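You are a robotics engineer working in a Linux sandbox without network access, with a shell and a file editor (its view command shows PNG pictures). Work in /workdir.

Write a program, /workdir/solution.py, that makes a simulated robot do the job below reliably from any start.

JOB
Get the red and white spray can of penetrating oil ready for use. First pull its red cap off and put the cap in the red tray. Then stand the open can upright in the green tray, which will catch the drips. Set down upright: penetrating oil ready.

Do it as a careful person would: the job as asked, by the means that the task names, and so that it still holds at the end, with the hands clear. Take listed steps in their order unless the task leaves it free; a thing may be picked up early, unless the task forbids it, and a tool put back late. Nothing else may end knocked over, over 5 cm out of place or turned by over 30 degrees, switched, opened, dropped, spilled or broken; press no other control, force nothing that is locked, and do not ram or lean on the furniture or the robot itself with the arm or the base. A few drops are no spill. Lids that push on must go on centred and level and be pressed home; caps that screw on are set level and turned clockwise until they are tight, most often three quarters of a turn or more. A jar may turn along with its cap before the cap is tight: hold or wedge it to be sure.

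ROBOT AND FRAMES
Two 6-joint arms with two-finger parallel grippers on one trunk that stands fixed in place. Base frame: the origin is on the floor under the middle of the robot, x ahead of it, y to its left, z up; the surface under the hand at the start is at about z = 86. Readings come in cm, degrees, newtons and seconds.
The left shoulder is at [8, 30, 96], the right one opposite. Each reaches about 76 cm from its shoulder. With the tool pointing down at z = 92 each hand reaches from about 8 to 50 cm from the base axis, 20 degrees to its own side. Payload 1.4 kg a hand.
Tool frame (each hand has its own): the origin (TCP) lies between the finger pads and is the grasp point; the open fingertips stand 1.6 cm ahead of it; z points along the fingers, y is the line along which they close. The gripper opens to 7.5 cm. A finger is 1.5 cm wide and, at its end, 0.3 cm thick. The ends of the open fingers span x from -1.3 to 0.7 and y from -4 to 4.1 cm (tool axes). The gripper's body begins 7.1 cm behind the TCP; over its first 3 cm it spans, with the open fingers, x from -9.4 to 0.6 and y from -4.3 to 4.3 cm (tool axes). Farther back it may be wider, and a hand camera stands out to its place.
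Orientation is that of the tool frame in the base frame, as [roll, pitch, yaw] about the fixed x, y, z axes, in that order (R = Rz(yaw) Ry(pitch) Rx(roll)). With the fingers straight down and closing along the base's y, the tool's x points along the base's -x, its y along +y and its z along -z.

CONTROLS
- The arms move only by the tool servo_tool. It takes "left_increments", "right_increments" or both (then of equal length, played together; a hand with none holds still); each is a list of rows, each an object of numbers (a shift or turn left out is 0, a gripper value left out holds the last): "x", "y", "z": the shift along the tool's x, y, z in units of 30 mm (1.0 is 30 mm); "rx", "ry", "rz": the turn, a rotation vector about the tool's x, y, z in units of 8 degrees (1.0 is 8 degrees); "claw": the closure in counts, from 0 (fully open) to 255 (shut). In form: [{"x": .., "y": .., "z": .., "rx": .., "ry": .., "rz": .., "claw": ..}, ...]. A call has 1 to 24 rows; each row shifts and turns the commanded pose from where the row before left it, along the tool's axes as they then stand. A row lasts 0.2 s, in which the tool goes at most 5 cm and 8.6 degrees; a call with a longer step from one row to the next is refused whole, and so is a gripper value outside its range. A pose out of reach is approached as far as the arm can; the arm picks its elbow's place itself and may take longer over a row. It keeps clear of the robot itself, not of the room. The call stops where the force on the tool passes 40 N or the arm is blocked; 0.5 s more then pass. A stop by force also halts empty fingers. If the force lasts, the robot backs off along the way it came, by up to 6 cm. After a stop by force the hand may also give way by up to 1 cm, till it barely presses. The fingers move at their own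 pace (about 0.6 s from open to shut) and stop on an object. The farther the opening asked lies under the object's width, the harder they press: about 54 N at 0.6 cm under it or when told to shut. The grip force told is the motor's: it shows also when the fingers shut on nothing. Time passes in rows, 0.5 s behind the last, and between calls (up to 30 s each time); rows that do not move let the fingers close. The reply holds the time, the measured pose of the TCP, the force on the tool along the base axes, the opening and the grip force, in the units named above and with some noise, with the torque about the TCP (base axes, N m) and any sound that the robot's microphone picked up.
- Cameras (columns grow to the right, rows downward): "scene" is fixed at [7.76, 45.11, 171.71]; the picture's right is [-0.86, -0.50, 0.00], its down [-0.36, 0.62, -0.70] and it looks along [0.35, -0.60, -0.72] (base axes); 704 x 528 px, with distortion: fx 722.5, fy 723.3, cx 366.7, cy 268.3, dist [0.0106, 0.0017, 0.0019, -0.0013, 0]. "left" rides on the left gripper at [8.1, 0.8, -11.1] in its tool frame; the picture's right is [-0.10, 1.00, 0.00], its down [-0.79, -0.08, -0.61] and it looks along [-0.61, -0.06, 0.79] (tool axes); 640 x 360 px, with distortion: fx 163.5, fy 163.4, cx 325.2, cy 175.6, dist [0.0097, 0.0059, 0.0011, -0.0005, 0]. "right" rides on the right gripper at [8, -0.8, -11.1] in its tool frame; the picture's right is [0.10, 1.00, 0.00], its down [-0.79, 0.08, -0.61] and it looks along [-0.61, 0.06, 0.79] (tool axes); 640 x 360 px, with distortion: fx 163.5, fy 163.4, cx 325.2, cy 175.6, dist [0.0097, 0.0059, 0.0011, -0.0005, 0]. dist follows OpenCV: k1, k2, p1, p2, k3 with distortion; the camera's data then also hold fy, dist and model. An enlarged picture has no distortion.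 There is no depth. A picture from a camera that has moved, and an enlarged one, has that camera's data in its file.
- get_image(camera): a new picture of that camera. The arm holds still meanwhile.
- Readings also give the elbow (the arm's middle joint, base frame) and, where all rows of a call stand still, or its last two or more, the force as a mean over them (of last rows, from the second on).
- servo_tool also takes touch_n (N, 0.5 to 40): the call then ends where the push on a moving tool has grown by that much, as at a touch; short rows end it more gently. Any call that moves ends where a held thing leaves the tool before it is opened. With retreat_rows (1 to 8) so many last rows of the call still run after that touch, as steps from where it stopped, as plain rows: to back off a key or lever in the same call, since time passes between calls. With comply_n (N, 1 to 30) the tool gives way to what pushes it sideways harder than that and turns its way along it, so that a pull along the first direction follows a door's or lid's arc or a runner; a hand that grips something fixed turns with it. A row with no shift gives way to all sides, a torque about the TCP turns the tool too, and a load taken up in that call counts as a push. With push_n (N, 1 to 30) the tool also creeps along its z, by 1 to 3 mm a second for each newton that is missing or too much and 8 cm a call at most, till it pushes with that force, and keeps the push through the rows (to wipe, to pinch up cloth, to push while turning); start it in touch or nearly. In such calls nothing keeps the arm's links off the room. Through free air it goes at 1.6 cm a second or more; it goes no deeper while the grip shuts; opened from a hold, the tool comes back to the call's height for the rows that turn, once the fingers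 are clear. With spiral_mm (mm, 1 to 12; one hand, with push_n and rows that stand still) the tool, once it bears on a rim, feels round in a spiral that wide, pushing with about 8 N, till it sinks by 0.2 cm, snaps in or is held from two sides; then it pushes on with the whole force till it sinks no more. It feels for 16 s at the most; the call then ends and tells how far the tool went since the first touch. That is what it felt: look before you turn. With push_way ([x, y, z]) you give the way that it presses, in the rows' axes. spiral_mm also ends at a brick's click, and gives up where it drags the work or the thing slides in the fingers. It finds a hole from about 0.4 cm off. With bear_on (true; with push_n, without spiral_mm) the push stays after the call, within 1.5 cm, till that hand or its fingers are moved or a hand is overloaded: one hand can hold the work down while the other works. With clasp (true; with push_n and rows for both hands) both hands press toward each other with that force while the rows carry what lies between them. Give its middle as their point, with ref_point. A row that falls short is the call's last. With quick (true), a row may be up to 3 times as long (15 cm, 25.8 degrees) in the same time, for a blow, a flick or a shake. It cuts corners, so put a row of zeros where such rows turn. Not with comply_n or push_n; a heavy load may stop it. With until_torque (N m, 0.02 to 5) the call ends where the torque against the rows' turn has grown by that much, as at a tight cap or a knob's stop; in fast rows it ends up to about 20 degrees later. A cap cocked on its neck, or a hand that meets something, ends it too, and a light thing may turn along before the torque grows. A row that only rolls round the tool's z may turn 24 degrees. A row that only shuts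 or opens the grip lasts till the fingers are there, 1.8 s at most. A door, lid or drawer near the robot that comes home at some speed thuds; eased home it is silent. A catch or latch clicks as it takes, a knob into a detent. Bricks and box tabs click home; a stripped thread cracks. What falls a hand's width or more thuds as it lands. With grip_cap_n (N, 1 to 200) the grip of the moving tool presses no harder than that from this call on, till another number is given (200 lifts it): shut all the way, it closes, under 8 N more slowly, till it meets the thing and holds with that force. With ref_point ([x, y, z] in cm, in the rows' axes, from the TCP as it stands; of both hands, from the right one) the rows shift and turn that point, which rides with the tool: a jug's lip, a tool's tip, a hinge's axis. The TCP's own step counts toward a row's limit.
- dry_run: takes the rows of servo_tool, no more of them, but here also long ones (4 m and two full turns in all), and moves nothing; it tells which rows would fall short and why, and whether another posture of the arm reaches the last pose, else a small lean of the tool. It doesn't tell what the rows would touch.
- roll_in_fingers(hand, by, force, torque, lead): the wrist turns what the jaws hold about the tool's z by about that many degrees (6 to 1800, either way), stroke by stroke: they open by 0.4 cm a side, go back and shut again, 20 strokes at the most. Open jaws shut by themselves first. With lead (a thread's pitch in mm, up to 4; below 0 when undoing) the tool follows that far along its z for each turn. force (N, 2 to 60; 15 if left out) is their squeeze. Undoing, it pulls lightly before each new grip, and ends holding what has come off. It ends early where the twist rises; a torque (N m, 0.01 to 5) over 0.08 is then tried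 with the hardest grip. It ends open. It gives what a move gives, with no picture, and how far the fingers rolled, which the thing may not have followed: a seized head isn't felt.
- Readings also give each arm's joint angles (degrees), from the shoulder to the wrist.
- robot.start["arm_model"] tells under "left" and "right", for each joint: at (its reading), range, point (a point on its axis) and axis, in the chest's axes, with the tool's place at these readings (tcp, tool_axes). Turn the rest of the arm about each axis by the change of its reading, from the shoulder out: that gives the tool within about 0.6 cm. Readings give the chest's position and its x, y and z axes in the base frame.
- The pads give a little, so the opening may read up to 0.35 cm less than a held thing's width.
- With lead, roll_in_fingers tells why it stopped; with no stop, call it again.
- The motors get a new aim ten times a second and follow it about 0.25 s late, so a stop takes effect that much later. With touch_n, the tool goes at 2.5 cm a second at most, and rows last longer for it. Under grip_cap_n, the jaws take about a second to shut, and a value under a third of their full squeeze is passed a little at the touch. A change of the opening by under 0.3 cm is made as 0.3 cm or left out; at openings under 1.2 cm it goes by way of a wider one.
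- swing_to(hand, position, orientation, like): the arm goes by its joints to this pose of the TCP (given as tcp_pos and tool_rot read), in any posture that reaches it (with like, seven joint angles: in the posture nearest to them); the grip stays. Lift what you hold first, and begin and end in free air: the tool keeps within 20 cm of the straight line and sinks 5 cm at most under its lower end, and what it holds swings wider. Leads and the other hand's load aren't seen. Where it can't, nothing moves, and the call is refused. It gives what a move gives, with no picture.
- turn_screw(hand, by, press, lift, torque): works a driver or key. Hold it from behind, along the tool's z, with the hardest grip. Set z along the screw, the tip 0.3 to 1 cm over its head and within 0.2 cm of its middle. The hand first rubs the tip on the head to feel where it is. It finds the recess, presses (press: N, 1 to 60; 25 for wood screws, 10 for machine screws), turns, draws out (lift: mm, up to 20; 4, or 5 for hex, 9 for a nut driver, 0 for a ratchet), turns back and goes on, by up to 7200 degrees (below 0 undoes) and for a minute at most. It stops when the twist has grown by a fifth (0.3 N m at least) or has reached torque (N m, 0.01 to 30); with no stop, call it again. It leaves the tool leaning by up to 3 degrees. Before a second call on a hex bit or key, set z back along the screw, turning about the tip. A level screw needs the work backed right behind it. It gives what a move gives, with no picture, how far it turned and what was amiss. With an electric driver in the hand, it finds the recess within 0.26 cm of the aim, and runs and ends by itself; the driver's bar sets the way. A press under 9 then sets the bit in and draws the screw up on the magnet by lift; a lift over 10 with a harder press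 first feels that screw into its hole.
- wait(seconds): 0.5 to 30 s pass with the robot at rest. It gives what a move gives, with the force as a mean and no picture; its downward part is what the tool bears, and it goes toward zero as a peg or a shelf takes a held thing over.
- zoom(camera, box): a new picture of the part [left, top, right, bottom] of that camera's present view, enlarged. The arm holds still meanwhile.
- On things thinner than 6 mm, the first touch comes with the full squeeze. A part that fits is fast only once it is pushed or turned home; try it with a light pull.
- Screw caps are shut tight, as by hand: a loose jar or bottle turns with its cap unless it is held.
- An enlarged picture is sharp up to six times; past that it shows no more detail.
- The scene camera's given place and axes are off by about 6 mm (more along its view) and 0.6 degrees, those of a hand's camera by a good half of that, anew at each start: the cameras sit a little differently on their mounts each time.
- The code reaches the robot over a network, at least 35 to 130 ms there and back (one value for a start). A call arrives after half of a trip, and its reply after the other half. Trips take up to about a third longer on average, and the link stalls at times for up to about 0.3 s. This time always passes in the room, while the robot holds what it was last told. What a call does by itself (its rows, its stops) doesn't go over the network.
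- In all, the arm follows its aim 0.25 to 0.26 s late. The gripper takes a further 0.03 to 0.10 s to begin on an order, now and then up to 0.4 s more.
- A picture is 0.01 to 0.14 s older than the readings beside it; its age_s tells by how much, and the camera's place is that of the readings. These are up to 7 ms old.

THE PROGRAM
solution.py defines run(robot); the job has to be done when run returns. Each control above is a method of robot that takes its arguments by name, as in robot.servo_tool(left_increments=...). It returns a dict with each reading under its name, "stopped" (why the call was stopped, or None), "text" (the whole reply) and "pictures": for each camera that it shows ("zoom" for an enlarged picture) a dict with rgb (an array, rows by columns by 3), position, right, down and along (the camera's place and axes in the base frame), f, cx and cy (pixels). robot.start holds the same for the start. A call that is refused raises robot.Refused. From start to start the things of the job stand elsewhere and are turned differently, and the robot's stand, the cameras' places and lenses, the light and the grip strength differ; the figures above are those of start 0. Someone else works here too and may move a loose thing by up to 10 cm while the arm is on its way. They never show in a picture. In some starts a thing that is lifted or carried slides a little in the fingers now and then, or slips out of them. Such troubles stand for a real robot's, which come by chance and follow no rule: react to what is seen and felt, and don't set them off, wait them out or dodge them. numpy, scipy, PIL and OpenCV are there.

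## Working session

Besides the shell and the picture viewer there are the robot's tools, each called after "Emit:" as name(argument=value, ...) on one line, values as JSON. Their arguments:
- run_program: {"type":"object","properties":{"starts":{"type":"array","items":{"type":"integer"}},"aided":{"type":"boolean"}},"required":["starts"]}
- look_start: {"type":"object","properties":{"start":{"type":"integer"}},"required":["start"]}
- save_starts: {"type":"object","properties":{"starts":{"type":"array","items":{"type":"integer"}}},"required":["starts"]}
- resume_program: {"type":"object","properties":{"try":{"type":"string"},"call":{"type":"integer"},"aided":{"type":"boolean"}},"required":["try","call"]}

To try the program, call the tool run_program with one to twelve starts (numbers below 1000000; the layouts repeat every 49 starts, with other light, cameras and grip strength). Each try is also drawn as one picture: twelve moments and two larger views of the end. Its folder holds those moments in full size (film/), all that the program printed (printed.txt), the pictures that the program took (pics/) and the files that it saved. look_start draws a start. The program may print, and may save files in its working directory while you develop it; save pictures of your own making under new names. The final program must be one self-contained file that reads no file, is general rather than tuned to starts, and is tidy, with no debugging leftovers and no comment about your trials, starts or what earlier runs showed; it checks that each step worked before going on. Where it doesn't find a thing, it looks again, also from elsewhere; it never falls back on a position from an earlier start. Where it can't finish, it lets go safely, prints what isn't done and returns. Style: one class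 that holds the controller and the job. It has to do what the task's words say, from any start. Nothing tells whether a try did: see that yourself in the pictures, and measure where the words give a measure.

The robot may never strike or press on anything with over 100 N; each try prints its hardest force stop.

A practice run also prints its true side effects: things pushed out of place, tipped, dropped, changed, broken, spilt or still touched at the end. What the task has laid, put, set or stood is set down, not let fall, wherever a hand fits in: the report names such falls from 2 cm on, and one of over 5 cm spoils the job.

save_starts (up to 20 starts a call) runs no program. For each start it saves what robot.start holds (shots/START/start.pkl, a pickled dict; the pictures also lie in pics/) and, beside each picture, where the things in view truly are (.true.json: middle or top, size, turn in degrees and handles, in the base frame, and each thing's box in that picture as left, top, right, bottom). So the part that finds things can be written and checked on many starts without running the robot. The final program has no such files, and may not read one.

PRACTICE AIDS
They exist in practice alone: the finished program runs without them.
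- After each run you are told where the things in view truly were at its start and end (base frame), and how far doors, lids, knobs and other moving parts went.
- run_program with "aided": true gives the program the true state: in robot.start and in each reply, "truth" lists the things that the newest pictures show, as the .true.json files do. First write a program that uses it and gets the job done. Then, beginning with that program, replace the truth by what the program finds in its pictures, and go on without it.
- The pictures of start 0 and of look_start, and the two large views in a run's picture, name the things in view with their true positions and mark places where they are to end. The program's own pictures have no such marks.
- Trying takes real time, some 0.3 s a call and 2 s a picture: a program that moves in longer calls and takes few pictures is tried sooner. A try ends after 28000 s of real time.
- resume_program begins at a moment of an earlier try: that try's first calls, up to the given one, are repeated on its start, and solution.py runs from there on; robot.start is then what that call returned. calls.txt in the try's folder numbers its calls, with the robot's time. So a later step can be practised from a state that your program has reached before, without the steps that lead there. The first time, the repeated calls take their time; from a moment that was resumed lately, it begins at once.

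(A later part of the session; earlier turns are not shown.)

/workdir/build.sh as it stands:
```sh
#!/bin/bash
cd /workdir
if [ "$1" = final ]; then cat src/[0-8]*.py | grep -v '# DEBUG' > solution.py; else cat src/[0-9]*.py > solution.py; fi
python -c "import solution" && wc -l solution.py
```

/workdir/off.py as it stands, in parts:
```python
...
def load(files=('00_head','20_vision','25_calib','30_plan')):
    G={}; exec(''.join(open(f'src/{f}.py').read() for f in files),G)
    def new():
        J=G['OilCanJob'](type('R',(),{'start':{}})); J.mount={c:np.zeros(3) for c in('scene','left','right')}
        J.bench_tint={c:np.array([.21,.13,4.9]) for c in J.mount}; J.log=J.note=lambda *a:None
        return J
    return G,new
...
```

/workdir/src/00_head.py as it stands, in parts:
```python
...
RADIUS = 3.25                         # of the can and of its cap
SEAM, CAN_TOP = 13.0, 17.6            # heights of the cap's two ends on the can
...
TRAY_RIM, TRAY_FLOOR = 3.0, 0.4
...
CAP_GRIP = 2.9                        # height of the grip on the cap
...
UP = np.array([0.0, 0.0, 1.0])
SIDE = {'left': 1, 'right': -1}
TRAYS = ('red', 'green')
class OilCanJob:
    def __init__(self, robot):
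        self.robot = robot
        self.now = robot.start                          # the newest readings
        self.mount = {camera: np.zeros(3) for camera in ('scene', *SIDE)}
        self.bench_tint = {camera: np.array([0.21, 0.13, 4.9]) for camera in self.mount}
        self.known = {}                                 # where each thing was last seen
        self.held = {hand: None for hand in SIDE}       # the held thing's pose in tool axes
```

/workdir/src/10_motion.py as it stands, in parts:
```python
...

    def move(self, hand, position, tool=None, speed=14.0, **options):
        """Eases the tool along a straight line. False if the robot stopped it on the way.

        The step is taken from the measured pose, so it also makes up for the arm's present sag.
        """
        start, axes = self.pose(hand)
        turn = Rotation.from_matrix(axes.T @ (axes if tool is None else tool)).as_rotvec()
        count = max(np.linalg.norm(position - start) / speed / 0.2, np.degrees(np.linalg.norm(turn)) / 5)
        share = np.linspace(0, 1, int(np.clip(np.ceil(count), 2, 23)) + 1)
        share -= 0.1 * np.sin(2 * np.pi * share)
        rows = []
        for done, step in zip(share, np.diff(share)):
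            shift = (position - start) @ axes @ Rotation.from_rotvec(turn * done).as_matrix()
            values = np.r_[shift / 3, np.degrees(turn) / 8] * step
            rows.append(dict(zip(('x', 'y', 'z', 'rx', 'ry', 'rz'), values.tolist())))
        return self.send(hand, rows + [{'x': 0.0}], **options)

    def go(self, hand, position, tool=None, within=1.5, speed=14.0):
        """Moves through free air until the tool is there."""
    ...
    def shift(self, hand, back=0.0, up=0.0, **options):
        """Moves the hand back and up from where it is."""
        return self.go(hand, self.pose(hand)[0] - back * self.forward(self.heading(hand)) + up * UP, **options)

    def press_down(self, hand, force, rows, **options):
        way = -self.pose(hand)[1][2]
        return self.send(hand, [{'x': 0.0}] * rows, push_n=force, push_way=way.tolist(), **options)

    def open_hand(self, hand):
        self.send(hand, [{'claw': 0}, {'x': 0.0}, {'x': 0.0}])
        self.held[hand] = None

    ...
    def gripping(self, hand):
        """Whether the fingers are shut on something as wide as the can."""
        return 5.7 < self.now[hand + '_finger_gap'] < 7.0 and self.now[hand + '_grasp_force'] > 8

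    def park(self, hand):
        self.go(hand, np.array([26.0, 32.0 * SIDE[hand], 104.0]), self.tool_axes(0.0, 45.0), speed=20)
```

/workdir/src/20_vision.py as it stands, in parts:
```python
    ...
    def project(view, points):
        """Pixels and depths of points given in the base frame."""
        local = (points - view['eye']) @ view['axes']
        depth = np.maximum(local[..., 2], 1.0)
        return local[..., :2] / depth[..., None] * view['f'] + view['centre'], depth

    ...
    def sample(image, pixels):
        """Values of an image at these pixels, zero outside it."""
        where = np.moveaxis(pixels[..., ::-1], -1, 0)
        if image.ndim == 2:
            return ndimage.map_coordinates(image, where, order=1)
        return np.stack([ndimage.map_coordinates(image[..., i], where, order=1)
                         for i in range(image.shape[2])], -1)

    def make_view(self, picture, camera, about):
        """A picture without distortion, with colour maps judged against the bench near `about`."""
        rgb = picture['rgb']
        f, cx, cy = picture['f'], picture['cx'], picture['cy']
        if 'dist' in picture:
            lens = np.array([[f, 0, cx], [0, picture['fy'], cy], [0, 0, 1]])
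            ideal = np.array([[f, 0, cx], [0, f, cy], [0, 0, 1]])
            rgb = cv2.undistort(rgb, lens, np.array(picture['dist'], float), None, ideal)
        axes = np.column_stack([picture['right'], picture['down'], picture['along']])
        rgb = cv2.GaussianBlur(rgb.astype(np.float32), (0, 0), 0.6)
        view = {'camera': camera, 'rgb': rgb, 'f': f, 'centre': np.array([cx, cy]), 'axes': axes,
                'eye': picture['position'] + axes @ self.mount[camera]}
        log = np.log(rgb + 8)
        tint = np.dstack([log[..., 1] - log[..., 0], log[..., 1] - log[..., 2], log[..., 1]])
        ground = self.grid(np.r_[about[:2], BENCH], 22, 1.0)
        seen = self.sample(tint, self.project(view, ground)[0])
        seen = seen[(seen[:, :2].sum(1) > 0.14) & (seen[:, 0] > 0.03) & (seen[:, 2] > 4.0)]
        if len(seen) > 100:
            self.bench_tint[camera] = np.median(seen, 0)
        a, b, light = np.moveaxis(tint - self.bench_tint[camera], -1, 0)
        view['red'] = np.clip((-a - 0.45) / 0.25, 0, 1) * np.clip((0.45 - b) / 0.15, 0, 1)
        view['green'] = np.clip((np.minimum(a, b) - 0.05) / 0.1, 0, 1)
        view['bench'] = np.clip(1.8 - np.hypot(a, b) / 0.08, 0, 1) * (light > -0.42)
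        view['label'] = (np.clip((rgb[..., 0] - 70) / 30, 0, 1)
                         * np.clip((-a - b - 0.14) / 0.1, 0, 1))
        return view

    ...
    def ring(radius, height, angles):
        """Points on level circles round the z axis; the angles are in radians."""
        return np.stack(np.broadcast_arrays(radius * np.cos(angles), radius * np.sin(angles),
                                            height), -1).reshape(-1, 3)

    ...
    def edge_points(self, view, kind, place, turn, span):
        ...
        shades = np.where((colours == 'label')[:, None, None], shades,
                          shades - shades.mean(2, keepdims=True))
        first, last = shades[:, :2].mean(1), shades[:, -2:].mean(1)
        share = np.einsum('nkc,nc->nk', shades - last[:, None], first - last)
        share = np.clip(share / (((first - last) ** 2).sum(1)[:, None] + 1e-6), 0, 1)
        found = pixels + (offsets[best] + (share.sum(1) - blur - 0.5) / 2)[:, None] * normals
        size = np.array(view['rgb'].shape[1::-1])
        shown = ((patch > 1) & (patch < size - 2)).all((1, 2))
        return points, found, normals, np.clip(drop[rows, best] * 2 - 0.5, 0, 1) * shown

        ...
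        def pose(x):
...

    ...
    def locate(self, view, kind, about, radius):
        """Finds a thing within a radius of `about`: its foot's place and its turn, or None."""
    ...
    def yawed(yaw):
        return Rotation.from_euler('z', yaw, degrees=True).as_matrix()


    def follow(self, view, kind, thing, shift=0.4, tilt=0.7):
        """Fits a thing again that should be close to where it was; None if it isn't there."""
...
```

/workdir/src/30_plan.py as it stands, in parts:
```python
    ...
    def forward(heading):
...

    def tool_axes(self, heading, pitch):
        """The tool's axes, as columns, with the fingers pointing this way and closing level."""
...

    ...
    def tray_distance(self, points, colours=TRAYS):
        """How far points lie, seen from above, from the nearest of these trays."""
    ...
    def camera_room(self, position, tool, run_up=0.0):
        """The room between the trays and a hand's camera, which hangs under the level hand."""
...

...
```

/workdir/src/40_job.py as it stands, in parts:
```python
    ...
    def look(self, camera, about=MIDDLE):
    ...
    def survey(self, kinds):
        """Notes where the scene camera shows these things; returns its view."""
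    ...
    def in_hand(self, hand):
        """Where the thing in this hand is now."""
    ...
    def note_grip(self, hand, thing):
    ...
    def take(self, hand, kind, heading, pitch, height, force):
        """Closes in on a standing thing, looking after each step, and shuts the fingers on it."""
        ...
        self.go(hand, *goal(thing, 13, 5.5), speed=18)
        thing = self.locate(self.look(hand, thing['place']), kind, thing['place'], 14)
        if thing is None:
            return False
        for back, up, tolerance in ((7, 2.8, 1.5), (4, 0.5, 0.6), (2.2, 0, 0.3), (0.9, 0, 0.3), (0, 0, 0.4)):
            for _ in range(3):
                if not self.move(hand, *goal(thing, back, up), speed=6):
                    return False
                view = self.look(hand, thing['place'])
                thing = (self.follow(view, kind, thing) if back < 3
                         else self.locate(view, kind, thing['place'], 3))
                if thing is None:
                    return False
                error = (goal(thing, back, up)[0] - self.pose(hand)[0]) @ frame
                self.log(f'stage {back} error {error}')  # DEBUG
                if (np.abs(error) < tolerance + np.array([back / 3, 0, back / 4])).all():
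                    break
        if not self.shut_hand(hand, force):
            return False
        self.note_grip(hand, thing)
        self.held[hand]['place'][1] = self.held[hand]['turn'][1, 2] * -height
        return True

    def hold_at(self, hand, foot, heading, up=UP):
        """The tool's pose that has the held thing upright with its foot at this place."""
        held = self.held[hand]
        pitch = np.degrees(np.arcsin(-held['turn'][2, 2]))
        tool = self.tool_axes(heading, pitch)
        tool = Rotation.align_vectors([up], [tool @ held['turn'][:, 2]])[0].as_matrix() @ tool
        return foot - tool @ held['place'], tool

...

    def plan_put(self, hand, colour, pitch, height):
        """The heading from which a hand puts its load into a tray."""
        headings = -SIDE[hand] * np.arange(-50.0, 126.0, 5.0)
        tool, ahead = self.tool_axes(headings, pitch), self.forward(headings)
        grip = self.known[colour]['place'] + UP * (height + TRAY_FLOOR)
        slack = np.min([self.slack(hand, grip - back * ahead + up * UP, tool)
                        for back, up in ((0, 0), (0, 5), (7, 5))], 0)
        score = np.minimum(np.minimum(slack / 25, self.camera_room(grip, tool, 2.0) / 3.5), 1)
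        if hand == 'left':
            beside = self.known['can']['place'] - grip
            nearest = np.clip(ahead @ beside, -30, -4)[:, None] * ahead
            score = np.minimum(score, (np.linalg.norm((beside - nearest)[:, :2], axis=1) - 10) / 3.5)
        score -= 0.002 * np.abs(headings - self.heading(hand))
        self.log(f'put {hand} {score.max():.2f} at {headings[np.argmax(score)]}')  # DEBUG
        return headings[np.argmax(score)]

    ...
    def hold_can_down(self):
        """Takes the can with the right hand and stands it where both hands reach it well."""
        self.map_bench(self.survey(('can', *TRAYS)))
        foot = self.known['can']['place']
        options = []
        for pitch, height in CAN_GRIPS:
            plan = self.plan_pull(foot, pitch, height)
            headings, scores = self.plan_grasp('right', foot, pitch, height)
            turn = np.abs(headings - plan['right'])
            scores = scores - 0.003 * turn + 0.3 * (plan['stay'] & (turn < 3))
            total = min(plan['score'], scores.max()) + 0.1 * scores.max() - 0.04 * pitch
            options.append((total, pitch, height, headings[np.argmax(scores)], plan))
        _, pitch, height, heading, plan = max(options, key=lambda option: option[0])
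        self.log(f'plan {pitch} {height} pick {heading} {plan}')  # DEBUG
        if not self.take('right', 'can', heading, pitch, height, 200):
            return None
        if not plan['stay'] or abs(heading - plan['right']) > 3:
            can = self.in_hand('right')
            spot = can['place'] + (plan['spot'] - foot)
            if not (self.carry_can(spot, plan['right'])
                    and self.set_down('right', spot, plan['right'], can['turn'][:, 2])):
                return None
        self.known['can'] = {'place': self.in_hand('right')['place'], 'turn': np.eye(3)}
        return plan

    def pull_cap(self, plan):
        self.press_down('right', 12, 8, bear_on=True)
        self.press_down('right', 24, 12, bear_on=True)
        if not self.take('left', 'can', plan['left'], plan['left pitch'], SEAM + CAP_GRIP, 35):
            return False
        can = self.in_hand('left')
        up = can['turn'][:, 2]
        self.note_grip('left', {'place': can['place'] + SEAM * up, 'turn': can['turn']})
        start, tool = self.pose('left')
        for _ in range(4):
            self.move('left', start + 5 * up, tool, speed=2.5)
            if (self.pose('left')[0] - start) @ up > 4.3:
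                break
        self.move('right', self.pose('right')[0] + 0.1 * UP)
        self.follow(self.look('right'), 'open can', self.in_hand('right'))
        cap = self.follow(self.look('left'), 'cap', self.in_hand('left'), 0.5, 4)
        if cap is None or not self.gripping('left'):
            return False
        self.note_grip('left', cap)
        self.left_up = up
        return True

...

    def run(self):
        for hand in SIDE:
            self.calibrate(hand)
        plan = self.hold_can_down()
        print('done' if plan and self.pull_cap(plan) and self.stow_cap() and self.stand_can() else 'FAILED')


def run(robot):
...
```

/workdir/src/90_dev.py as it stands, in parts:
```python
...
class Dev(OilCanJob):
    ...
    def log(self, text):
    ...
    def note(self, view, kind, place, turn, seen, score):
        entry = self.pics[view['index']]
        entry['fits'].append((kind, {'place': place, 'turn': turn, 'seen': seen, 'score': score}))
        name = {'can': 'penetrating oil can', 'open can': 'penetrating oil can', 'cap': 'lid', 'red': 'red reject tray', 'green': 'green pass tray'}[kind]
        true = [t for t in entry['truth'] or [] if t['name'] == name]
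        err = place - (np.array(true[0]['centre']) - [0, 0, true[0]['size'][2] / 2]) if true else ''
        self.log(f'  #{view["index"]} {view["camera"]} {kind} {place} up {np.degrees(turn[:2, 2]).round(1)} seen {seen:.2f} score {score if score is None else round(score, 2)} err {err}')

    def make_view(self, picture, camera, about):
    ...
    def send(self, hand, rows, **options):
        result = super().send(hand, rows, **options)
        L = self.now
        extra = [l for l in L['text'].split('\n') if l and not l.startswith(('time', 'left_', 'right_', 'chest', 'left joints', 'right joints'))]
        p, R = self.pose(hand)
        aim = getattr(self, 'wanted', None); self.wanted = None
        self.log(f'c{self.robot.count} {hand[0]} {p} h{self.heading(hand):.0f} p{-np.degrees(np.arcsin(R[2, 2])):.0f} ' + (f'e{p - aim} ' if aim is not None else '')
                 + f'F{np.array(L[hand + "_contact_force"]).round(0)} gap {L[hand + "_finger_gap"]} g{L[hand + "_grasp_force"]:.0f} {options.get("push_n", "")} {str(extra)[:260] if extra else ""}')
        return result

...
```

View /workdir/v/a.png

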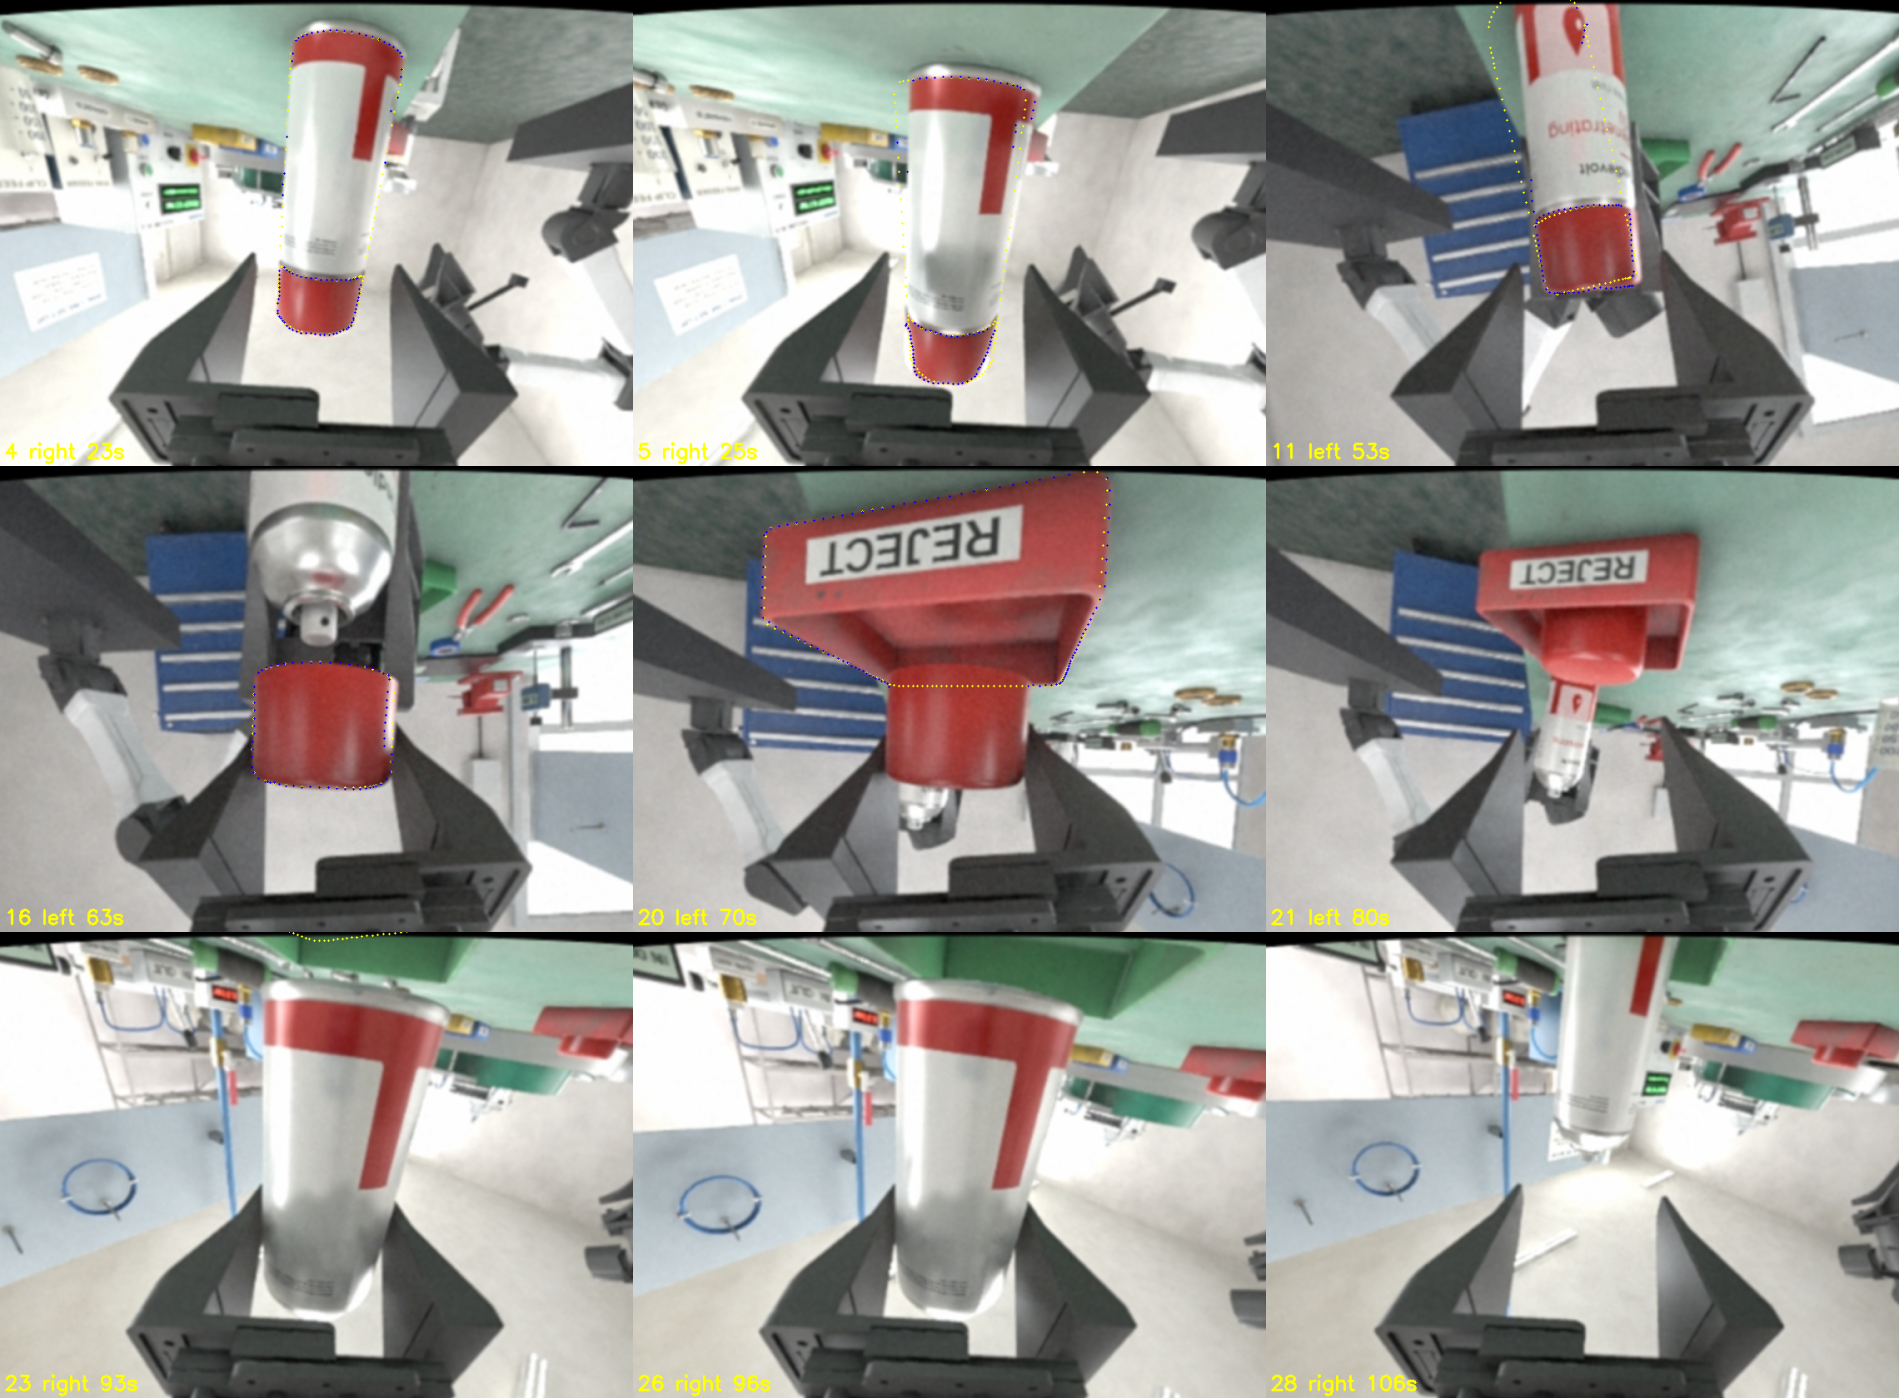

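```bash
cd /workdir && grep -n "out of reach" runs/008_start10/log.txt | cut -c1-420; python - <<'E'
from off import *
G,new=load(); L=pickle.load(open('runs/008_start10/log.pkl','rb'))
for i in (3,4,5,9,11,2):
    e=L[i]; J=new(); v=J.make_view(e['pic'],e['cam'],e['about']); f=e['fits'][0][1]
    d=v['eye']-f['place']; a=np.arctan2(d[1],d[0]); P=f['place']+J.ring(3.3,np.array([7,9,11.])[:,None],a+np.radians([-60,0,60]))@f['turn'].T
    c=J.sample(v['rgb'],J.project(v,P)[0]); l=np.log(c+8)
    print(i,e['cam'],J.bench_tint[e['cam']],'label tint sum',(2*l[:,1]-l[:,0]-l[:,2]).round(2), c[:,0].round())
E
```

```text
92: 101.5 c77 r [ 54.82 -25.41  95.68] h50 p3 F[-1.  0. -0.] gap 7.5 g0  ["right hand out of reach, approached as far as the arm can: row 1 (row 1: the arm can't take that pose from this posture; short by 0.0 cm and 3.0 degrees)"]
3 right [0.18 0.09 5.34] label tint sum [0.02 0.06 0.05 0.02 0.04 0.01 0.02 0.04 0.02] [249. 203. 247. 249. 214. 253. 249. 185. 225.]
4 right [0.17 0.09 5.34] label tint sum [0.02 0.04 0.04 0.02 0.04 0.01 0.02 0.04 0.01] [249. 203. 239. 249. 202. 253. 223. 143. 246.]
5 right [0.16 0.09 5.34] label tint sum [ 0.02  0.05 -0.    0.03  0.08  0.01  0.02  0.03  0.02] [233. 177. 255. 210. 119. 251. 202. 123. 238.]
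9 left [0.21 0.1  4.96] label tint sum [ 0.1   0.03  0.05 -0.03 -0.13  0.02  0.04  0.   -0.  ] [200. 195. 155. 182. 200. 143. 190. 174. 146.]
11 left [0.2  0.09 4.93] label tint sum [ 0.07  0.02  0.06  0.05  0.03 -0.09  0.05  0.04 -0.07] [193. 183.  29. 193. 180.  44. 172. 174.  69.]
2 scene [0.25 0.11 4.96] label tint sum [0.12 0.13 0.16 0.1  0.12 0.08 0.1  0.11 0.1 ] [149. 163. 148. 148. 167. 147. 128. 169. 117.]
```

```bash
cd /workdir && python - <<'E'
s=open('src/20_vision.py').read()
s=s.replace('''        view['label'] = (np.clip((rgb[..., 0] - 70) / 30, 0, 1)
                         * np.clip((-a - b - 0.14) / 0.1, 0, 1))''','''        paler = (-a - b) / self.bench_tint[camera][:2].sum()
        view['label'] = np.clip((rgb[..., 0] - 70) / 30, 0, 1) * np.clip((paler - 0.35) / 0.2, 0, 1)''')
s=s.replace('''        return points, found, normals, np.clip(drop[rows, best] * 2 - 0.5, 0, 1) * shown''',
'''        trusted = shown & ((colours != 'label') | (span < 0.9))    # the print has edges of its own
        return points, found, normals, np.clip(drop[rows, best] * 2 - 0.5, 0, 1) * trusted''')
open('src/20_vision.py','w').write(s)

s=open('src/00_head.py').read()
s=s.replace('''pose in tool axes

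''','''pose in tool axes
        self.upright = {hand: UP for hand in SIDE}      # the true vertical, as a hand's readings tell it

''') if 'self.upright' not in s else s
open('src/00_head.py','w').write(s)

s=open('src/40_job.py').read()
s=s.replace('''                view = self.look(hand, thing['place'])
                thing = (self.follow(view, kind, thing) if back < 3
                         else self.locate(view, kind, thing['place'], 3))
''','''                view = self.look(hand, thing['place'])
                thing = self.follow(view, kind, thing, 0.25 + back / 12, 0.6 + back / 5)
''')
s=s.replace('''        self.note_grip(hand, thing)
        self.held[hand]['place'][1]''','''        self.upright[hand] = thing['turn'][:, 2] @ frame
        self.note_grip(hand, thing)
        self.held[hand]['place'][1]''')
a=s.index('    def hold_at'); b=s.index('    def plan_put')
s=s[:a]+'''    def grip_pitch(self, hand):
        return np.degrees(np.arcsin(-self.held[hand]['turn'][2, 2]))

    def hold_at(self, hand, foot, heading, lean=0.0):
        """The tool's pose that has the held thing at this place, upright or leaning forward."""
        held = self.held[hand]
        tool = self.tool_axes(0.0, self.grip_pitch(hand))
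        righting = Rotation.align_vectors([self.upright[hand]], [tool @ held['turn'][:, 2]])[0]
        tool = (Rotation.from_euler('yz', [lean, heading], degrees=True) * righting).as_matrix() @ tool
        return foot - tool @ held['place'], tool

    def set_down(self, hand, foot, heading, lean=0.0):
        """Lowers the held thing till it sinks no more; False if it stands on something higher."""
        for height in (1.8, 0.5):
            self.move(hand, *self.hold_at(hand, foot + height * UP, heading, lean), speed=5)
        for _ in range(6):
            position = self.pose(hand)[0]
            self.move(hand, position - 0.5 * UP, speed=2)
            if position[2] - self.pose(hand)[0][2] < 0.17:
                break
        self.log(f'set down error {self.in_hand(hand)["place"] - foot}')  # DEBUG
        return self.gripping(hand) and self.in_hand(hand)['place'][2] < foot[2] + 1.4

    def carry_can(self, foot, heading, lean=0.0):
        """Carries the can to hover over a place, as low as the trays on the way allow."""
        start, facing = self.in_hand('right')['place'], self.heading('right')
        share = np.linspace(0, 1, 20)
        path = start + share[:, None] * (foot - start)
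        tools = self.tool_axes(facing + share * (heading - facing), self.grip_pitch('right'))
        room = min((self.tray_distance(path) - RADIUS).min(),
                   self.camera_room(path - tools @ self.held['right']['place'] + UP, tools).min())
        lift = 1.5 if room > 2.0 else TRAY_RIM + 1.7
        self.go('right', *self.hold_at('right', start + lift * UP, facing), within=0.8, speed=6)
        self.go('right', *self.hold_at('right', foot + lift * UP, heading, lean), speed=10)
        return self.gripping('right')

'''+s[b:]
s=s.replace('''and self.set_down('right', spot, plan['right'], can['turn'][:, 2])):''','''and self.set_down('right', spot, plan['right'])):''')
a=s.index('    def pull_cap'); b=s.index('    def run(self)')
s=s[:a]+'''    def bear_down(self, force, pose):
        """Presses the can on the bench, and rights the hand, which gives under the load."""
        for _ in range(2):
            position = np.r_[pose[0][:2], self.pose('right')[0][2]]
            self.move('right', position, pose[1], speed=1.0, rest=4, push_n=force, bear_on=True,
                      push_way=(-self.pose('right')[1][2]).tolist())

    def pull_cap(self, plan):
        stand = self.pose('right')
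        self.bear_down(8, stand)
        if not self.take('left', 'can', plan['left'], plan['left pitch'], SEAM + CAP_GRIP, 35):
            return False
        can = self.in_hand('left')
        up = can['turn'][:, 2]
        self.note_grip('left', {'place': can['place'] + SEAM * up, 'turn': can['turn']})
        start, tool = self.pose('left')
        for force in (14, 19, 24, 28, 28):
            self.bear_down(force, stand)
            self.move('left', start + 1.6 * up, tool, speed=2.5)
            self.log(f'right at {self.pose("right")[0] - stand[0]} F {self.now["right_contact_force"]}')  # DEBUG
            if 'pop' in self.now['text']:
                break
        self.go('left', start + 5 * up, tool, within=0.7, speed=4)
        self.press_down('right', 1, 8)
        self.follow(self.look('right'), 'open can', self.in_hand('right'))
        cap = self.follow(self.look('left'), 'cap', self.in_hand('left'), 0.5, 4)
        if cap is None or not self.gripping('left'):
            return False
        self.note_grip('left', cap)
        return True

    def stow_cap(self):
        self.survey(TRAYS)
        lean = max(0.0, 32 - self.grip_pitch('left'))
        heading = self.plan_put('left', 'red', self.grip_pitch('left') + lean, CAP_GRIP)
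        tray = self.known['red']
        self.shift('left', back=9)
        self.go('left', *self.hold_at('left', tray['place'] + 7 * UP, heading, lean))
        tray = self.locate(self.look('left', tray['place']), 'red', tray['place'], 14)
        if tray is None:
            return False
        self.upright['left'] = tray['turn'][:, 2] @ self.yawed(heading)
        self.move('left', *self.hold_at('left', tray['place'] + 4.5 * UP, heading, lean), speed=6)
        tray = self.follow(self.look('left', tray['place']), 'red', tray, 0.7, 2) or tray
        if not self.set_down('left', tray['place'] + TRAY_FLOOR * UP, heading, lean):
            return False
        self.open_hand('left')
        self.shift('left', back=5, up=6, speed=6)
        self.look('left')
        self.park('left')
        return True

    def stand_can(self):
        self.survey(TRAYS)
        heading = self.plan_put('right', 'green', self.grip_pitch('right'), 8.3)
        can = self.in_hand('right')
        lean = max(0.0, 20 - self.grip_pitch('right'))
        up = self.yawed(heading) @ self.upright['right']
        tilt = Rotation.align_vectors([up], [UP])[0].as_matrix()
        tray = {'place': np.r_[self.known['green']['place'][:2], can['place'][2]],
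                'turn': tilt @ self.known['green']['turn']}
        if not self.carry_can(tray['place'] - 6.5 * self.forward(heading), heading, lean):
            return False
        view = self.look('right', tray['place'])
        self.locate(view, 'green', tray['place'], 5)
        tray = self.follow(view, 'green', tray, 1.2, 2) or tray
        for back in (3, 0):
            self.move('right', *self.hold_at('right', tray['place'] + 4.3 * UP - back * self.forward(heading), heading, lean if back else 0), speed=6)
            view = self.look('right', tray['place'])
            tray = self.follow(view, 'green', tray, 0.4, 1) or tray
        self.look('scene')
        if not self.set_down('right', tray['place'] + TRAY_FLOOR * UP, heading):
            return False
        self.open_hand('right')
        self.shift('right', back=4, up=1.5, speed=4)
        self.go('right', self.pose('right')[0] - 7 * self.forward(heading) + 4 * UP, self.tool_axes(heading, 22.0))
        self.look('right')
        self.park('right')
        self.look('scene')
        return True

'''+s[b:]
open('src/40_job.py','w').write(s)
s=open('src/10_motion.py').read()
s=s.replace("speed=14.0, **options):\n        \"\"\"Eases","speed=14.0, rest=1, **options):\n        \"\"\"Eases").replace("rows + [{'x': 0.0}], **options","rows + [{'x': 0.0}] * rest, **options").replace("2, 23)) + 1)","2, 24 - rest)) + 1)")
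open('src/10_motion.py','w').write(s)
s=open('src/90_dev.py').read()
s=s.replace("p{-np.degrees(np.arcsin(R[2, 2])):.0f} '","p{-np.degrees(np.arcsin(R[2, 2])):.0f} r{np.degrees(np.arcsin(R[2, 1])):.0f} '")
s=s.replace('''if true else ''
''','''if true else ''
        err = f'{err} tilt {true[0].get("tilt")}' if true and true[0].get('tilt') else err
''')
open('src/90_dev.py','w').write(s)
E
./build.sh
```

```text
823 solution.py
```

Emit:
run_program(starts=[0,1,2,3,6,22], aided=true)

```text
start 0: the program ran to its end; ended at 116 s after 90 calls; force stops 0; side effects: none; picture: runs/009_start0/film.png
truly, at the start (base frame, cm): penetrating oil can middle [48.4, -11.3, 94.1], turned 100.0 degrees; reject tray top [46.0, 9.6, 86.4], turned 173.0 degrees; good tray top [49.9, -26.7, 86.4], turned 72.0 degrees; green pass tray middle [49.9, -26.7, 87.5], turned 72.0 degrees; red reject tray middle [46.0, 9.6, 87.5], turned 173.0 degrees; lid middle [48.4, -11.3, 101.3], turned 100.0 degrees; pliers middle [70.3, -38.2, 86.8], turned -80.0 degrees; hex key middle [71.0, -15.0, 86.2], turned -82.0 degrees; yellow clip tray middle [75.0, 42.0, 87.5], turned -90.0 degrees; insulating tape middle [72.0, -51.0, 86.9], turned -90.0 degrees; spanner middle [77.0, -19.0, 86.4], turned -94.0 degrees; scorched ring middle [71.0, 6.0, 86.3], turned -90.0 degrees; socket screw middle [68.5, -2.1, 86.5], turned -102.0 degrees; steel setting disc middle [80.0, -40.0, 86.5], turned -90.0 degrees; socket screw middle [73.7, -4.6, 86.5], turned -66.0 degrees; scorched ring middle [76.0, 4.8, 86.3], turned -90.0 degrees
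truly, at the end (base frame, cm): penetrating oil can middle [50.9, -26.6, 94.5], turned 90.0 degrees; reject tray top [46.1, 9.4, 86.4], turned 173.0 degrees; good tray top [50.1, -26.7, 86.4], turned 73.0 degrees; green pass tray middle [50.1, -26.7, 87.5], turned 73.0 degrees; lid middle [46.2, 8.7, 88.7], turned 142.0 degrees; red reject tray middle [46.1, 9.4, 87.5], turned 173.0 degrees
done

start 1: the program ran to its end; ended at 17 s after 10 calls; force stops 0; side effects: none; picture: runs/009_start1/film.png
truly, at the start (base frame, cm): penetrating oil can middle [52.0, 0.2, 94.1], turned 165.0 degrees; reject tray top [54.0, 33.4, 86.4], turned -128.0 degrees; good tray top [39.3, -12.1, 86.4], turned 176.0 degrees; red reject tray middle [54.0, 33.4, 87.5], turned -128.0 degrees; green pass tray middle [39.3, -12.1, 87.5], turned 176.0 degrees; pliers middle [60.3, -28.2, 86.8], turned -80.0 degrees; insulating tape middle [62.0, -41.0, 86.9], turned -90.0 degrees; scorched ring middle [61.0, 16.0, 86.3], turned -90.0 degrees; socket screw middle [58.5, 7.9, 86.5], turned -102.0 degrees; spring clip middle [61.5, 49.6, 86.6], turned -85.0 degrees; steel setting disc middle [70.0, -30.0, 86.5], turned -90.0 degrees; scorched ring middle [66.0, 14.8, 86.3], turned -90.0 degrees; spring clip middle [63.2, 49.8, 86.6], turned 88.0 degrees; hex key middle [61.0, -5.0, 86.2], turned -82.0 degrees; spring clip middle [65.0, 50.0, 86.6], turned -92.0 degrees; spring clip middle [61.4, 54.5, 86.6], turned 91.0 degrees
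truly, at the end (base frame, cm): penetrating oil can middle [52.0, 0.2, 94.1], turned 165.0 degrees; reject tray top [54.0, 33.4, 86.4], turned -128.0 degrees; good tray top [39.3, -12.1, 86.4], turned 176.0 degrees; green pass tray middle [39.3, -12.1, 87.5], turned 176.0 degrees; red reject tray middle [54.0, 33.4, 87.5], turned -128.0 degrees; pliers middle [60.3, -28.2, 86.8], turned -80.0 degrees; lid middle [52.0, 0.2, 101.3], turned 165.0 degrees; insulating tape middle [62.0, -41.0, 86.9], turned -90.0 degrees; scorched ring middle [61.0, 16.0, 86.3], turned -90.0 degrees; spring clip middle [61.5, 49.6, 86.6], turned -85.0 degrees; socket screw middle [58.5, 7.9, 86.5], turned -102.0 degrees; spring clip middle [63.2, 49.8, 86.6], turned 88.0 degrees
truly, parts that move: parts scale tare button slides from 0 (shut) to 2 (open) mm: -0 at the start, -0 to -0 on the way, -0 at the end; gauge plunger slides from 0 (shut) to 40 (open) mm: -0 at the start, -0 to -0 on the way, -0 at the end
Traceback (most recent call last):
  File "solution.py", line 819, in run
    job.run()
    ~~~~~~~^^
  File "solution.py", line 747, in run
    plan = self.hold_can_down()
  File "solution.py", line 652, in hold_can_down
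    if not self.take('right', 'can', heading, pitch, height, 200):
           ~~~~~~~~~^^^^^^^^^^^^^^^^^^^^^^^^^^^^^^^^^^^^^^^^^^^^^
  File "solution.py", line 561, in take
    self.go(hand, *goal(thing, 13, 5.5), speed=18)
    ~~~~~~~^^^^^^^^^^^^^^^^^^^^^^^^^^^^^^^^^^^^^^^
  File "solution.py", line 75, in go
    if not self.move(hand, position, tool, speed):
           ~~~~~~~~~^^^^^^^^^^^^^^^^^^^^^^^^^^^^^
  File "solution.py", line 796, in move
    return super().move(hand, position, *a, **k)
           ~~~~~~~~~~~~^^^^^^^^^^^^^^^^^^^^^^^^^
  File "solution.py", line 70, in move
    return self.send(hand, rows + [{'x': 0.0}] * rest, **options)
           ~~~~~~~~~^^^^^^^^^^^^^^^^^^^^^^^^^^^^^^^^^^^^^^^^^^^^^
  File "solution.py", line 785, in send
    result = super().send(hand, rows, **options)
  File "solution.py", line 52, in send
    self.now = self.robot.servo_tool(**{hand + '_increments': rows}, **options)
               ~~~~~~~~~~~~~~~~~~~~~^^^^^^^^^^^^^^^^^^^^^^^^^^^^^^^^^^^^^^^^^^^
  File "solution.py", line 809, in call
    reply = value(**k)
Refused: row 5 steps farther than a row can; nothing moved
ile "solution.py", line 785, in send
    result = super().send(hand, rows, **options)
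  File "solution.py", line 52, in send
    self.now = self.robot.servo_tool(**{hand + '_increments': rows}, **options)
               ~~~~~~~~~~~~~~~~~~~~~^^^^^^^^^^^^^^^^^^^^^^^^^^^^^^^^^^^^^^^^^^^
  File "solution.py", line 809, in call
    reply = value(**k)
    return self._answer()
           ~~~~~~~~~~~~^^
Refused: row 5 steps farther than a row can; nothing moved

start 2: the program ran to its end; ended at 16 s after 10 calls; force stops 0; side effects: none; picture: runs/009_start2/film.png
truly, at the start (base frame, cm): penetrating oil can middle [63.5, -1.2, 94.1], turned -123.0 degrees; reject tray top [46.9, 31.5, 86.4], turned 67.0 degrees; good tray top [50.0, -14.0, 86.4], turned -33.0 degrees; red reject tray middle [46.9, 31.5, 87.5], turned 67.0 degrees; green pass tray middle [50.0, -14.0, 87.5], turned -33.0 degrees; pliers middle [70.3, -28.2, 86.8], turned -80.0 degrees; insulating tape middle [72.0, -41.0, 86.9], turned -90.0 degrees; hex key middle [71.0, -5.0, 86.2], turned -82.0 degrees; lid middle [63.5, -1.2, 101.3], turned -123.0 degrees; steel setting disc middle [80.0, -30.0, 86.5], turned -90.0 degrees; spanner middle [77.0, -9.0, 86.4], turned -94.0 degrees; scorched ring middle [71.0, 16.0, 86.3], turned -90.0 degrees; socket screw middle [68.5, 7.9, 86.5], turned -102.0 degrees; parts scale tare button middle [71.4, -61.5, 87.9], slid to -0.0 (shut 0.0, open 0.2)
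truly, at the end (base frame, cm): penetrating oil can middle [63.5, -1.2, 94.1], turned -123.0 degrees; reject tray top [46.9, 31.5, 86.4], turned 67.0 degrees; good tray top [50.0, -14.0, 86.4], turned -33.0 degrees; red reject tray middle [46.9, 31.5, 87.5], turned 67.0 degrees; green pass tray middle [50.0, -14.0, 87.5], turned -33.0 degrees
truly, parts that move: parts scale tare button slides from 0 (shut) to 2 (open) mm: -0 at the start, -0 to -0 on the way, -0 at the end
Traceback (most recent call last):
  File "solution.py", line 819, in run
    job.run()
    ~~~~~~~^^
  File "solution.py", line 747, in run
    plan = self.hold_can_down()
  File "solution.py", line 652, in hold_can_down
    if not self.take('right', 'can', heading, pitch, height, 200):
           ~~~~~~~~~^^^^^^^^^^^^^^^^^^^^^^^^^^^^^^^^^^^^^^^^^^^^^
  File "solution.py", line 561, in take
    self.go(hand, *goal(thing, 13, 5.5), speed=18)
    ~~~~~~~^^^^^^^^^^^^^^^^^^^^^^^^^^^^^^^^^^^^^^^
  File "solution.py", line 75, in go
    if not self.move(hand, position, tool, speed):
           ~~~~~~~~~^^^^^^^^^^^^^^^^^^^^^^^^^^^^^
  File "solution.py", line 796, in move
    return super().move(hand, position, *a, **k)
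           ~~~~~~~~~~~~^^^^^^^^^^^^^^^^^^^^^^^^^
  File "solution.py", line 70, in move
    return self.send(hand, rows + [{'x': 0.0}] * rest, **options)
           ~~~~~~~~~^^^^^^^^^^^^^^^^^^^^^^^^^^^^^^^^^^^^^^^^^^^^^
  File "solution.py", line 785, in send
    result = super().send(hand, rows, **options)
  File "solution.py", line 52, in send
    self.now = self.robot.servo_tool(**{hand + '_increments': rows}, **options)
               ~~~~~~~~~~~~~~~~~~~~~^^^^^^^^^^^^^^^^^^^^^^^^^^^^^^^^^^^^^^^^^^^
  File "solution.py", line 809, in call
    reply = value(**k)
Refused: row 5 steps farther than a row can; nothing moved
ile "solution.py", line 785, in send
    result = super().send(hand, rows, **options)
  File "solution.py", line 52, in send
    self.now = self.robot.servo_tool(**{hand + '_increments': rows}, **options)
               ~~~~~~~~~~~~~~~~~~~~~^^^^^^^^^^^^^^^^^^^^^^^^^^^^^^^^^^^^^^^^^^^
  File "solution.py", line 809, in call
    reply = value(**k)
    return self._answer()
           ~~~~~~~~~~~~^^
Refused: row 5 steps farther than a row can; nothing moved

start 3: the program ran to its end; ended at 41 s after 29 calls; force stops 0; side effects: lube/cap is still touched; picture: runs/009_start3/film.png
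truly, at the start (base frame, cm): penetrating oil can middle [49.8, 3.2, 94.1], turned 36.0 degrees; reject tray top [57.2, 19.7, 86.4], turned -76.0 degrees; good tray top [53.3, -14.9, 86.4], turned 144.0 degrees; red reject tray middle [57.2, 19.7, 87.5], turned -76.0 degrees; green pass tray middle [53.3, -14.9, 87.5], turned 144.0 degrees; lid middle [49.8, 3.2, 101.3], turned 36.0 degrees; pliers middle [75.3, -23.2, 86.8], turned -80.0 degrees; scorched ring middle [76.0, 21.0, 86.3], turned -90.0 degrees; socket screw middle [73.5, 12.9, 86.5], turned -102.0 degrees; scorched ring middle [81.0, 19.8, 86.3], turned -90.0 degrees; socket screw middle [78.7, 10.4, 86.5], turned -66.0 degrees; socket screw middle [82.2, 14.8, 86.5], turned -21.0 degrees
truly, at the end (base frame, cm): penetrating oil can middle [50.5, 2.2, 94.3], turned 70.0 degrees; reject tray top [57.2, 19.7, 86.4], turned -76.0 degrees; good tray top [53.3, -14.9, 86.4], turned 144.0 degrees; lid middle [49.9, 2.3, 101.5], turned 70.0 degrees; red reject tray middle [57.2, 19.7, 87.5], turned -76.0 degrees; green pass tray middle [53.3, -14.9, 87.5], turned 144.0 degrees; socket screw middle [73.5, 12.9, 86.5], turned -102.0 degrees; hex key middle [76.0, 0.0, 86.2], turned -82.0 degrees; socket screw middle [78.7, 10.4, 86.5], turned -66.0 degrees; scorched ring middle [76.0, 21.0, 86.3], turned -90.0 degrees; spanner middle [82.0, -4.0, 86.4], turned -94.0 degrees; socket screw middle [82.2, 14.8, 86.5], turned -21.0 degrees; scorched ring middle [81.0, 19.8, 86.3], turned -90.0 degrees; pliers middle [75.3, -23.2, 86.8], turned -80.0 degrees; socket screw middle [84.7, 9.7, 86.5], turned -123.0 degrees; flat screwdriver middle [89.0, -5.0, 87.5], turned -87.0 degrees
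FAILED

start 6: the program ran to its end; ended at 17 s after 10 calls; force stops 0; side effects: none; picture: runs/009_start6/film.png
truly, at the start (base frame, cm): penetrating oil can middle [56.4, 10.3, 94.1], turned 90.0 degrees; reject tray top [43.4, 26.7, 86.4], turned 28.0 degrees; good tray top [50.0, -5.0, 86.4], turned 21.0 degrees; red reject tray middle [43.4, 26.7, 87.5], turned 28.0 degrees; pliers middle [65.3, -28.2, 86.8], turned -80.0 degrees; green pass tray middle [50.0, -5.0, 87.5], turned 21.0 degrees; lid middle [56.4, 10.3, 101.3], turned 90.0 degrees; insulating tape middle [67.0, -41.0, 86.9], turned -90.0 degrees; scorched ring middle [66.0, 16.0, 86.3], turned -90.0 degrees; socket screw middle [63.5, 7.9, 86.5], turned -102.0 degrees; scorched ring middle [71.0, 14.8, 86.3], turned -90.0 degrees; hex key middle [66.0, -5.0, 86.2], turned -82.0 degrees; steel setting disc middle [75.0, -30.0, 86.5], turned -90.0 degrees; spring clip middle [66.4, 54.5, 86.6], turned 91.0 degrees; yellow clip tray middle [70.0, 52.0, 87.5], turned -90.0 degrees; spring clip middle [68.2, 54.5, 86.6], turned -89.0 degrees
truly, at the end (base frame, cm): penetrating oil can middle [56.4, 10.3, 94.1], turned 90.0 degrees; reject tray top [43.4, 26.7, 86.4], turned 28.0 degrees; good tray top [50.0, -5.0, 86.4], turned 21.0 degrees; red reject tray middle [43.4, 26.7, 87.5], turned 28.0 degrees; lid middle [56.4, 10.3, 101.3], turned 90.0 degrees; green pass tray middle [50.0, -5.0, 87.5], turned 21.0 degrees; pliers middle [65.3, -28.2, 86.8], turned -80.0 degrees
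truly, parts that move: parts scale tare button slides from 0 (shut) to 2 (open) mm: -0 at the start, -0 to -0 on the way, -0 at the end
Traceback (most recent call last):
  File "solution.py", line 819, in run
    job.run()
    ~~~~~~~^^
  File "solution.py", line 747, in run
    plan = self.hold_can_down()
  File "solution.py", line 652, in hold_can_down
    if not self.take('right', 'can', heading, pitch, height, 200):
           ~~~~~~~~~^^^^^^^^^^^^^^^^^^^^^^^^^^^^^^^^^^^^^^^^^^^^^
  File "solution.py", line 561, in take
    self.go(hand, *goal(thing, 13, 5.5), speed=18)
    ~~~~~~~^^^^^^^^^^^^^^^^^^^^^^^^^^^^^^^^^^^^^^^
  File "solution.py", line 75, in go
    if not self.move(hand, position, tool, speed):
           ~~~~~~~~~^^^^^^^^^^^^^^^^^^^^^^^^^^^^^
  File "solution.py", line 796, in move
    return super().move(hand, position, *a, **k)
           ~~~~~~~~~~~~^^^^^^^^^^^^^^^^^^^^^^^^^
  File "solution.py", line 70, in move
    return self.send(hand, rows + [{'x': 0.0}] * rest, **options)
           ~~~~~~~~~^^^^^^^^^^^^^^^^^^^^^^^^^^^^^^^^^^^^^^^^^^^^^
  File "solution.py", line 785, in send
    result = super().send(hand, rows, **options)
  File "solution.py", line 52, in send
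    self.now = self.robot.servo_tool(**{hand + '_increments': rows}, **options)
               ~~~~~~~~~~~~~~~~~~~~~^^^^^^^^^^^^^^^^^^^^^^^^^^^^^^^^^^^^^^^^^^^
  File "solution.py", line 809, in call
    reply = value(**k)
Refused: row 5 steps farther than a row can; nothing moved
ile "solution.py", line 785, in send
    result = super().send(hand, rows, **options)
  File "solution.py", line 52, in send
    self.now = self.robot.servo_tool(**{hand + '_increments': rows}, **options)
               ~~~~~~~~~~~~~~~~~~~~~^^^^^^^^^^^^^^^^^^^^^^^^^^^^^^^^^^^^^^^^^^^
  File "solution.py", line 809, in call
    reply = value(**k)
    return self._answer()
           ~~~~~~~~~~~~^^
Refused: row 5 steps farther than a row can; nothing moved

start 22: the program ran to its end; ended at 16 s after 10 calls; force stops 0; side effects: none; picture: runs/009_start22/film.png
truly, at the start (base frame, cm): penetrating oil can middle [64.6, 8.6, 94.1], turned -163.0 degrees; reject tray top [72.6, 21.7, 86.4], turned 47.0 degrees; good tray top [60.0, -15.5, 86.4], turned 72.0 degrees; green pass tray middle [60.0, -15.5, 87.5], turned 72.0 degrees; red reject tray middle [72.6, 21.7, 87.5], turned 47.0 degrees; lid middle [64.6, 8.6, 101.3], turned -163.0 degrees; pliers middle [85.3, -33.2, 86.8], turned -80.0 degrees
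truly, at the end (base frame, cm): penetrating oil can middle [64.6, 8.6, 94.1], turned -163.0 degrees; reject tray top [72.6, 21.7, 86.4], turned 47.0 degrees; good tray top [60.0, -15.5, 86.4], turned 72.0 degrees; green pass tray middle [60.0, -15.5, 87.5], turned 72.0 degrees
Traceback (most recent call last):
  File "solution.py", line 819, in run
    job.run()
    ~~~~~~~^^
  File "solution.py", line 747, in run
    plan = self.hold_can_down()
  File "solution.py", line 652, in hold_can_down
    if not self.take('right', 'can', heading, pitch, height, 200):
           ~~~~~~~~~^^^^^^^^^^^^^^^^^^^^^^^^^^^^^^^^^^^^^^^^^^^^^
  File "solution.py", line 561, in take
    self.go(hand, *goal(thing, 13, 5.5), speed=18)
    ~~~~~~~^^^^^^^^^^^^^^^^^^^^^^^^^^^^^^^^^^^^^^^
  File "solution.py", line 75, in go
    if not self.move(hand, position, tool, speed):
           ~~~~~~~~~^^^^^^^^^^^^^^^^^^^^^^^^^^^^^
  File "solution.py", line 796, in move
    return super().move(hand, position, *a, **k)
           ~~~~~~~~~~~~^^^^^^^^^^^^^^^^^^^^^^^^^
  File "solution.py", line 70, in move
    return self.send(hand, rows + [{'x': 0.0}] * rest, **options)
           ~~~~~~~~~^^^^^^^^^^^^^^^^^^^^^^^^^^^^^^^^^^^^^^^^^^^^^
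  File "solution.py", line 785, in send
    result = super().send(hand, rows, **options)
  File "solution.py", line 52, in send
    self.now = self.robot.servo_tool(**{hand + '_increments': rows}, **options)
               ~~~~~~~~~~~~~~~~~~~~~^^^^^^^^^^^^^^^^^^^^^^^^^^^^^^^^^^^^^^^^^^^
  File "solution.py", line 809, in call
    reply = value(**k)
Refused: row 5 steps farther than a row can; nothing moved
ile "solution.py", line 785, in send
    result = super().send(hand, rows, **options)
  File "solution.py", line 52, in send
    self.now = self.robot.servo_tool(**{hand + '_increments': rows}, **options)
               ~~~~~~~~~~~~~~~~~~~~~^^^^^^^^^^^^^^^^^^^^^^^^^^^^^^^^^^^^^^^^^^^
  File "solution.py", line 809, in call
    reply = value(**k)
    return self._answer()
           ~~~~~~~~~~~~^^
Refused: row 5 steps farther than a row can; nothing moved
```

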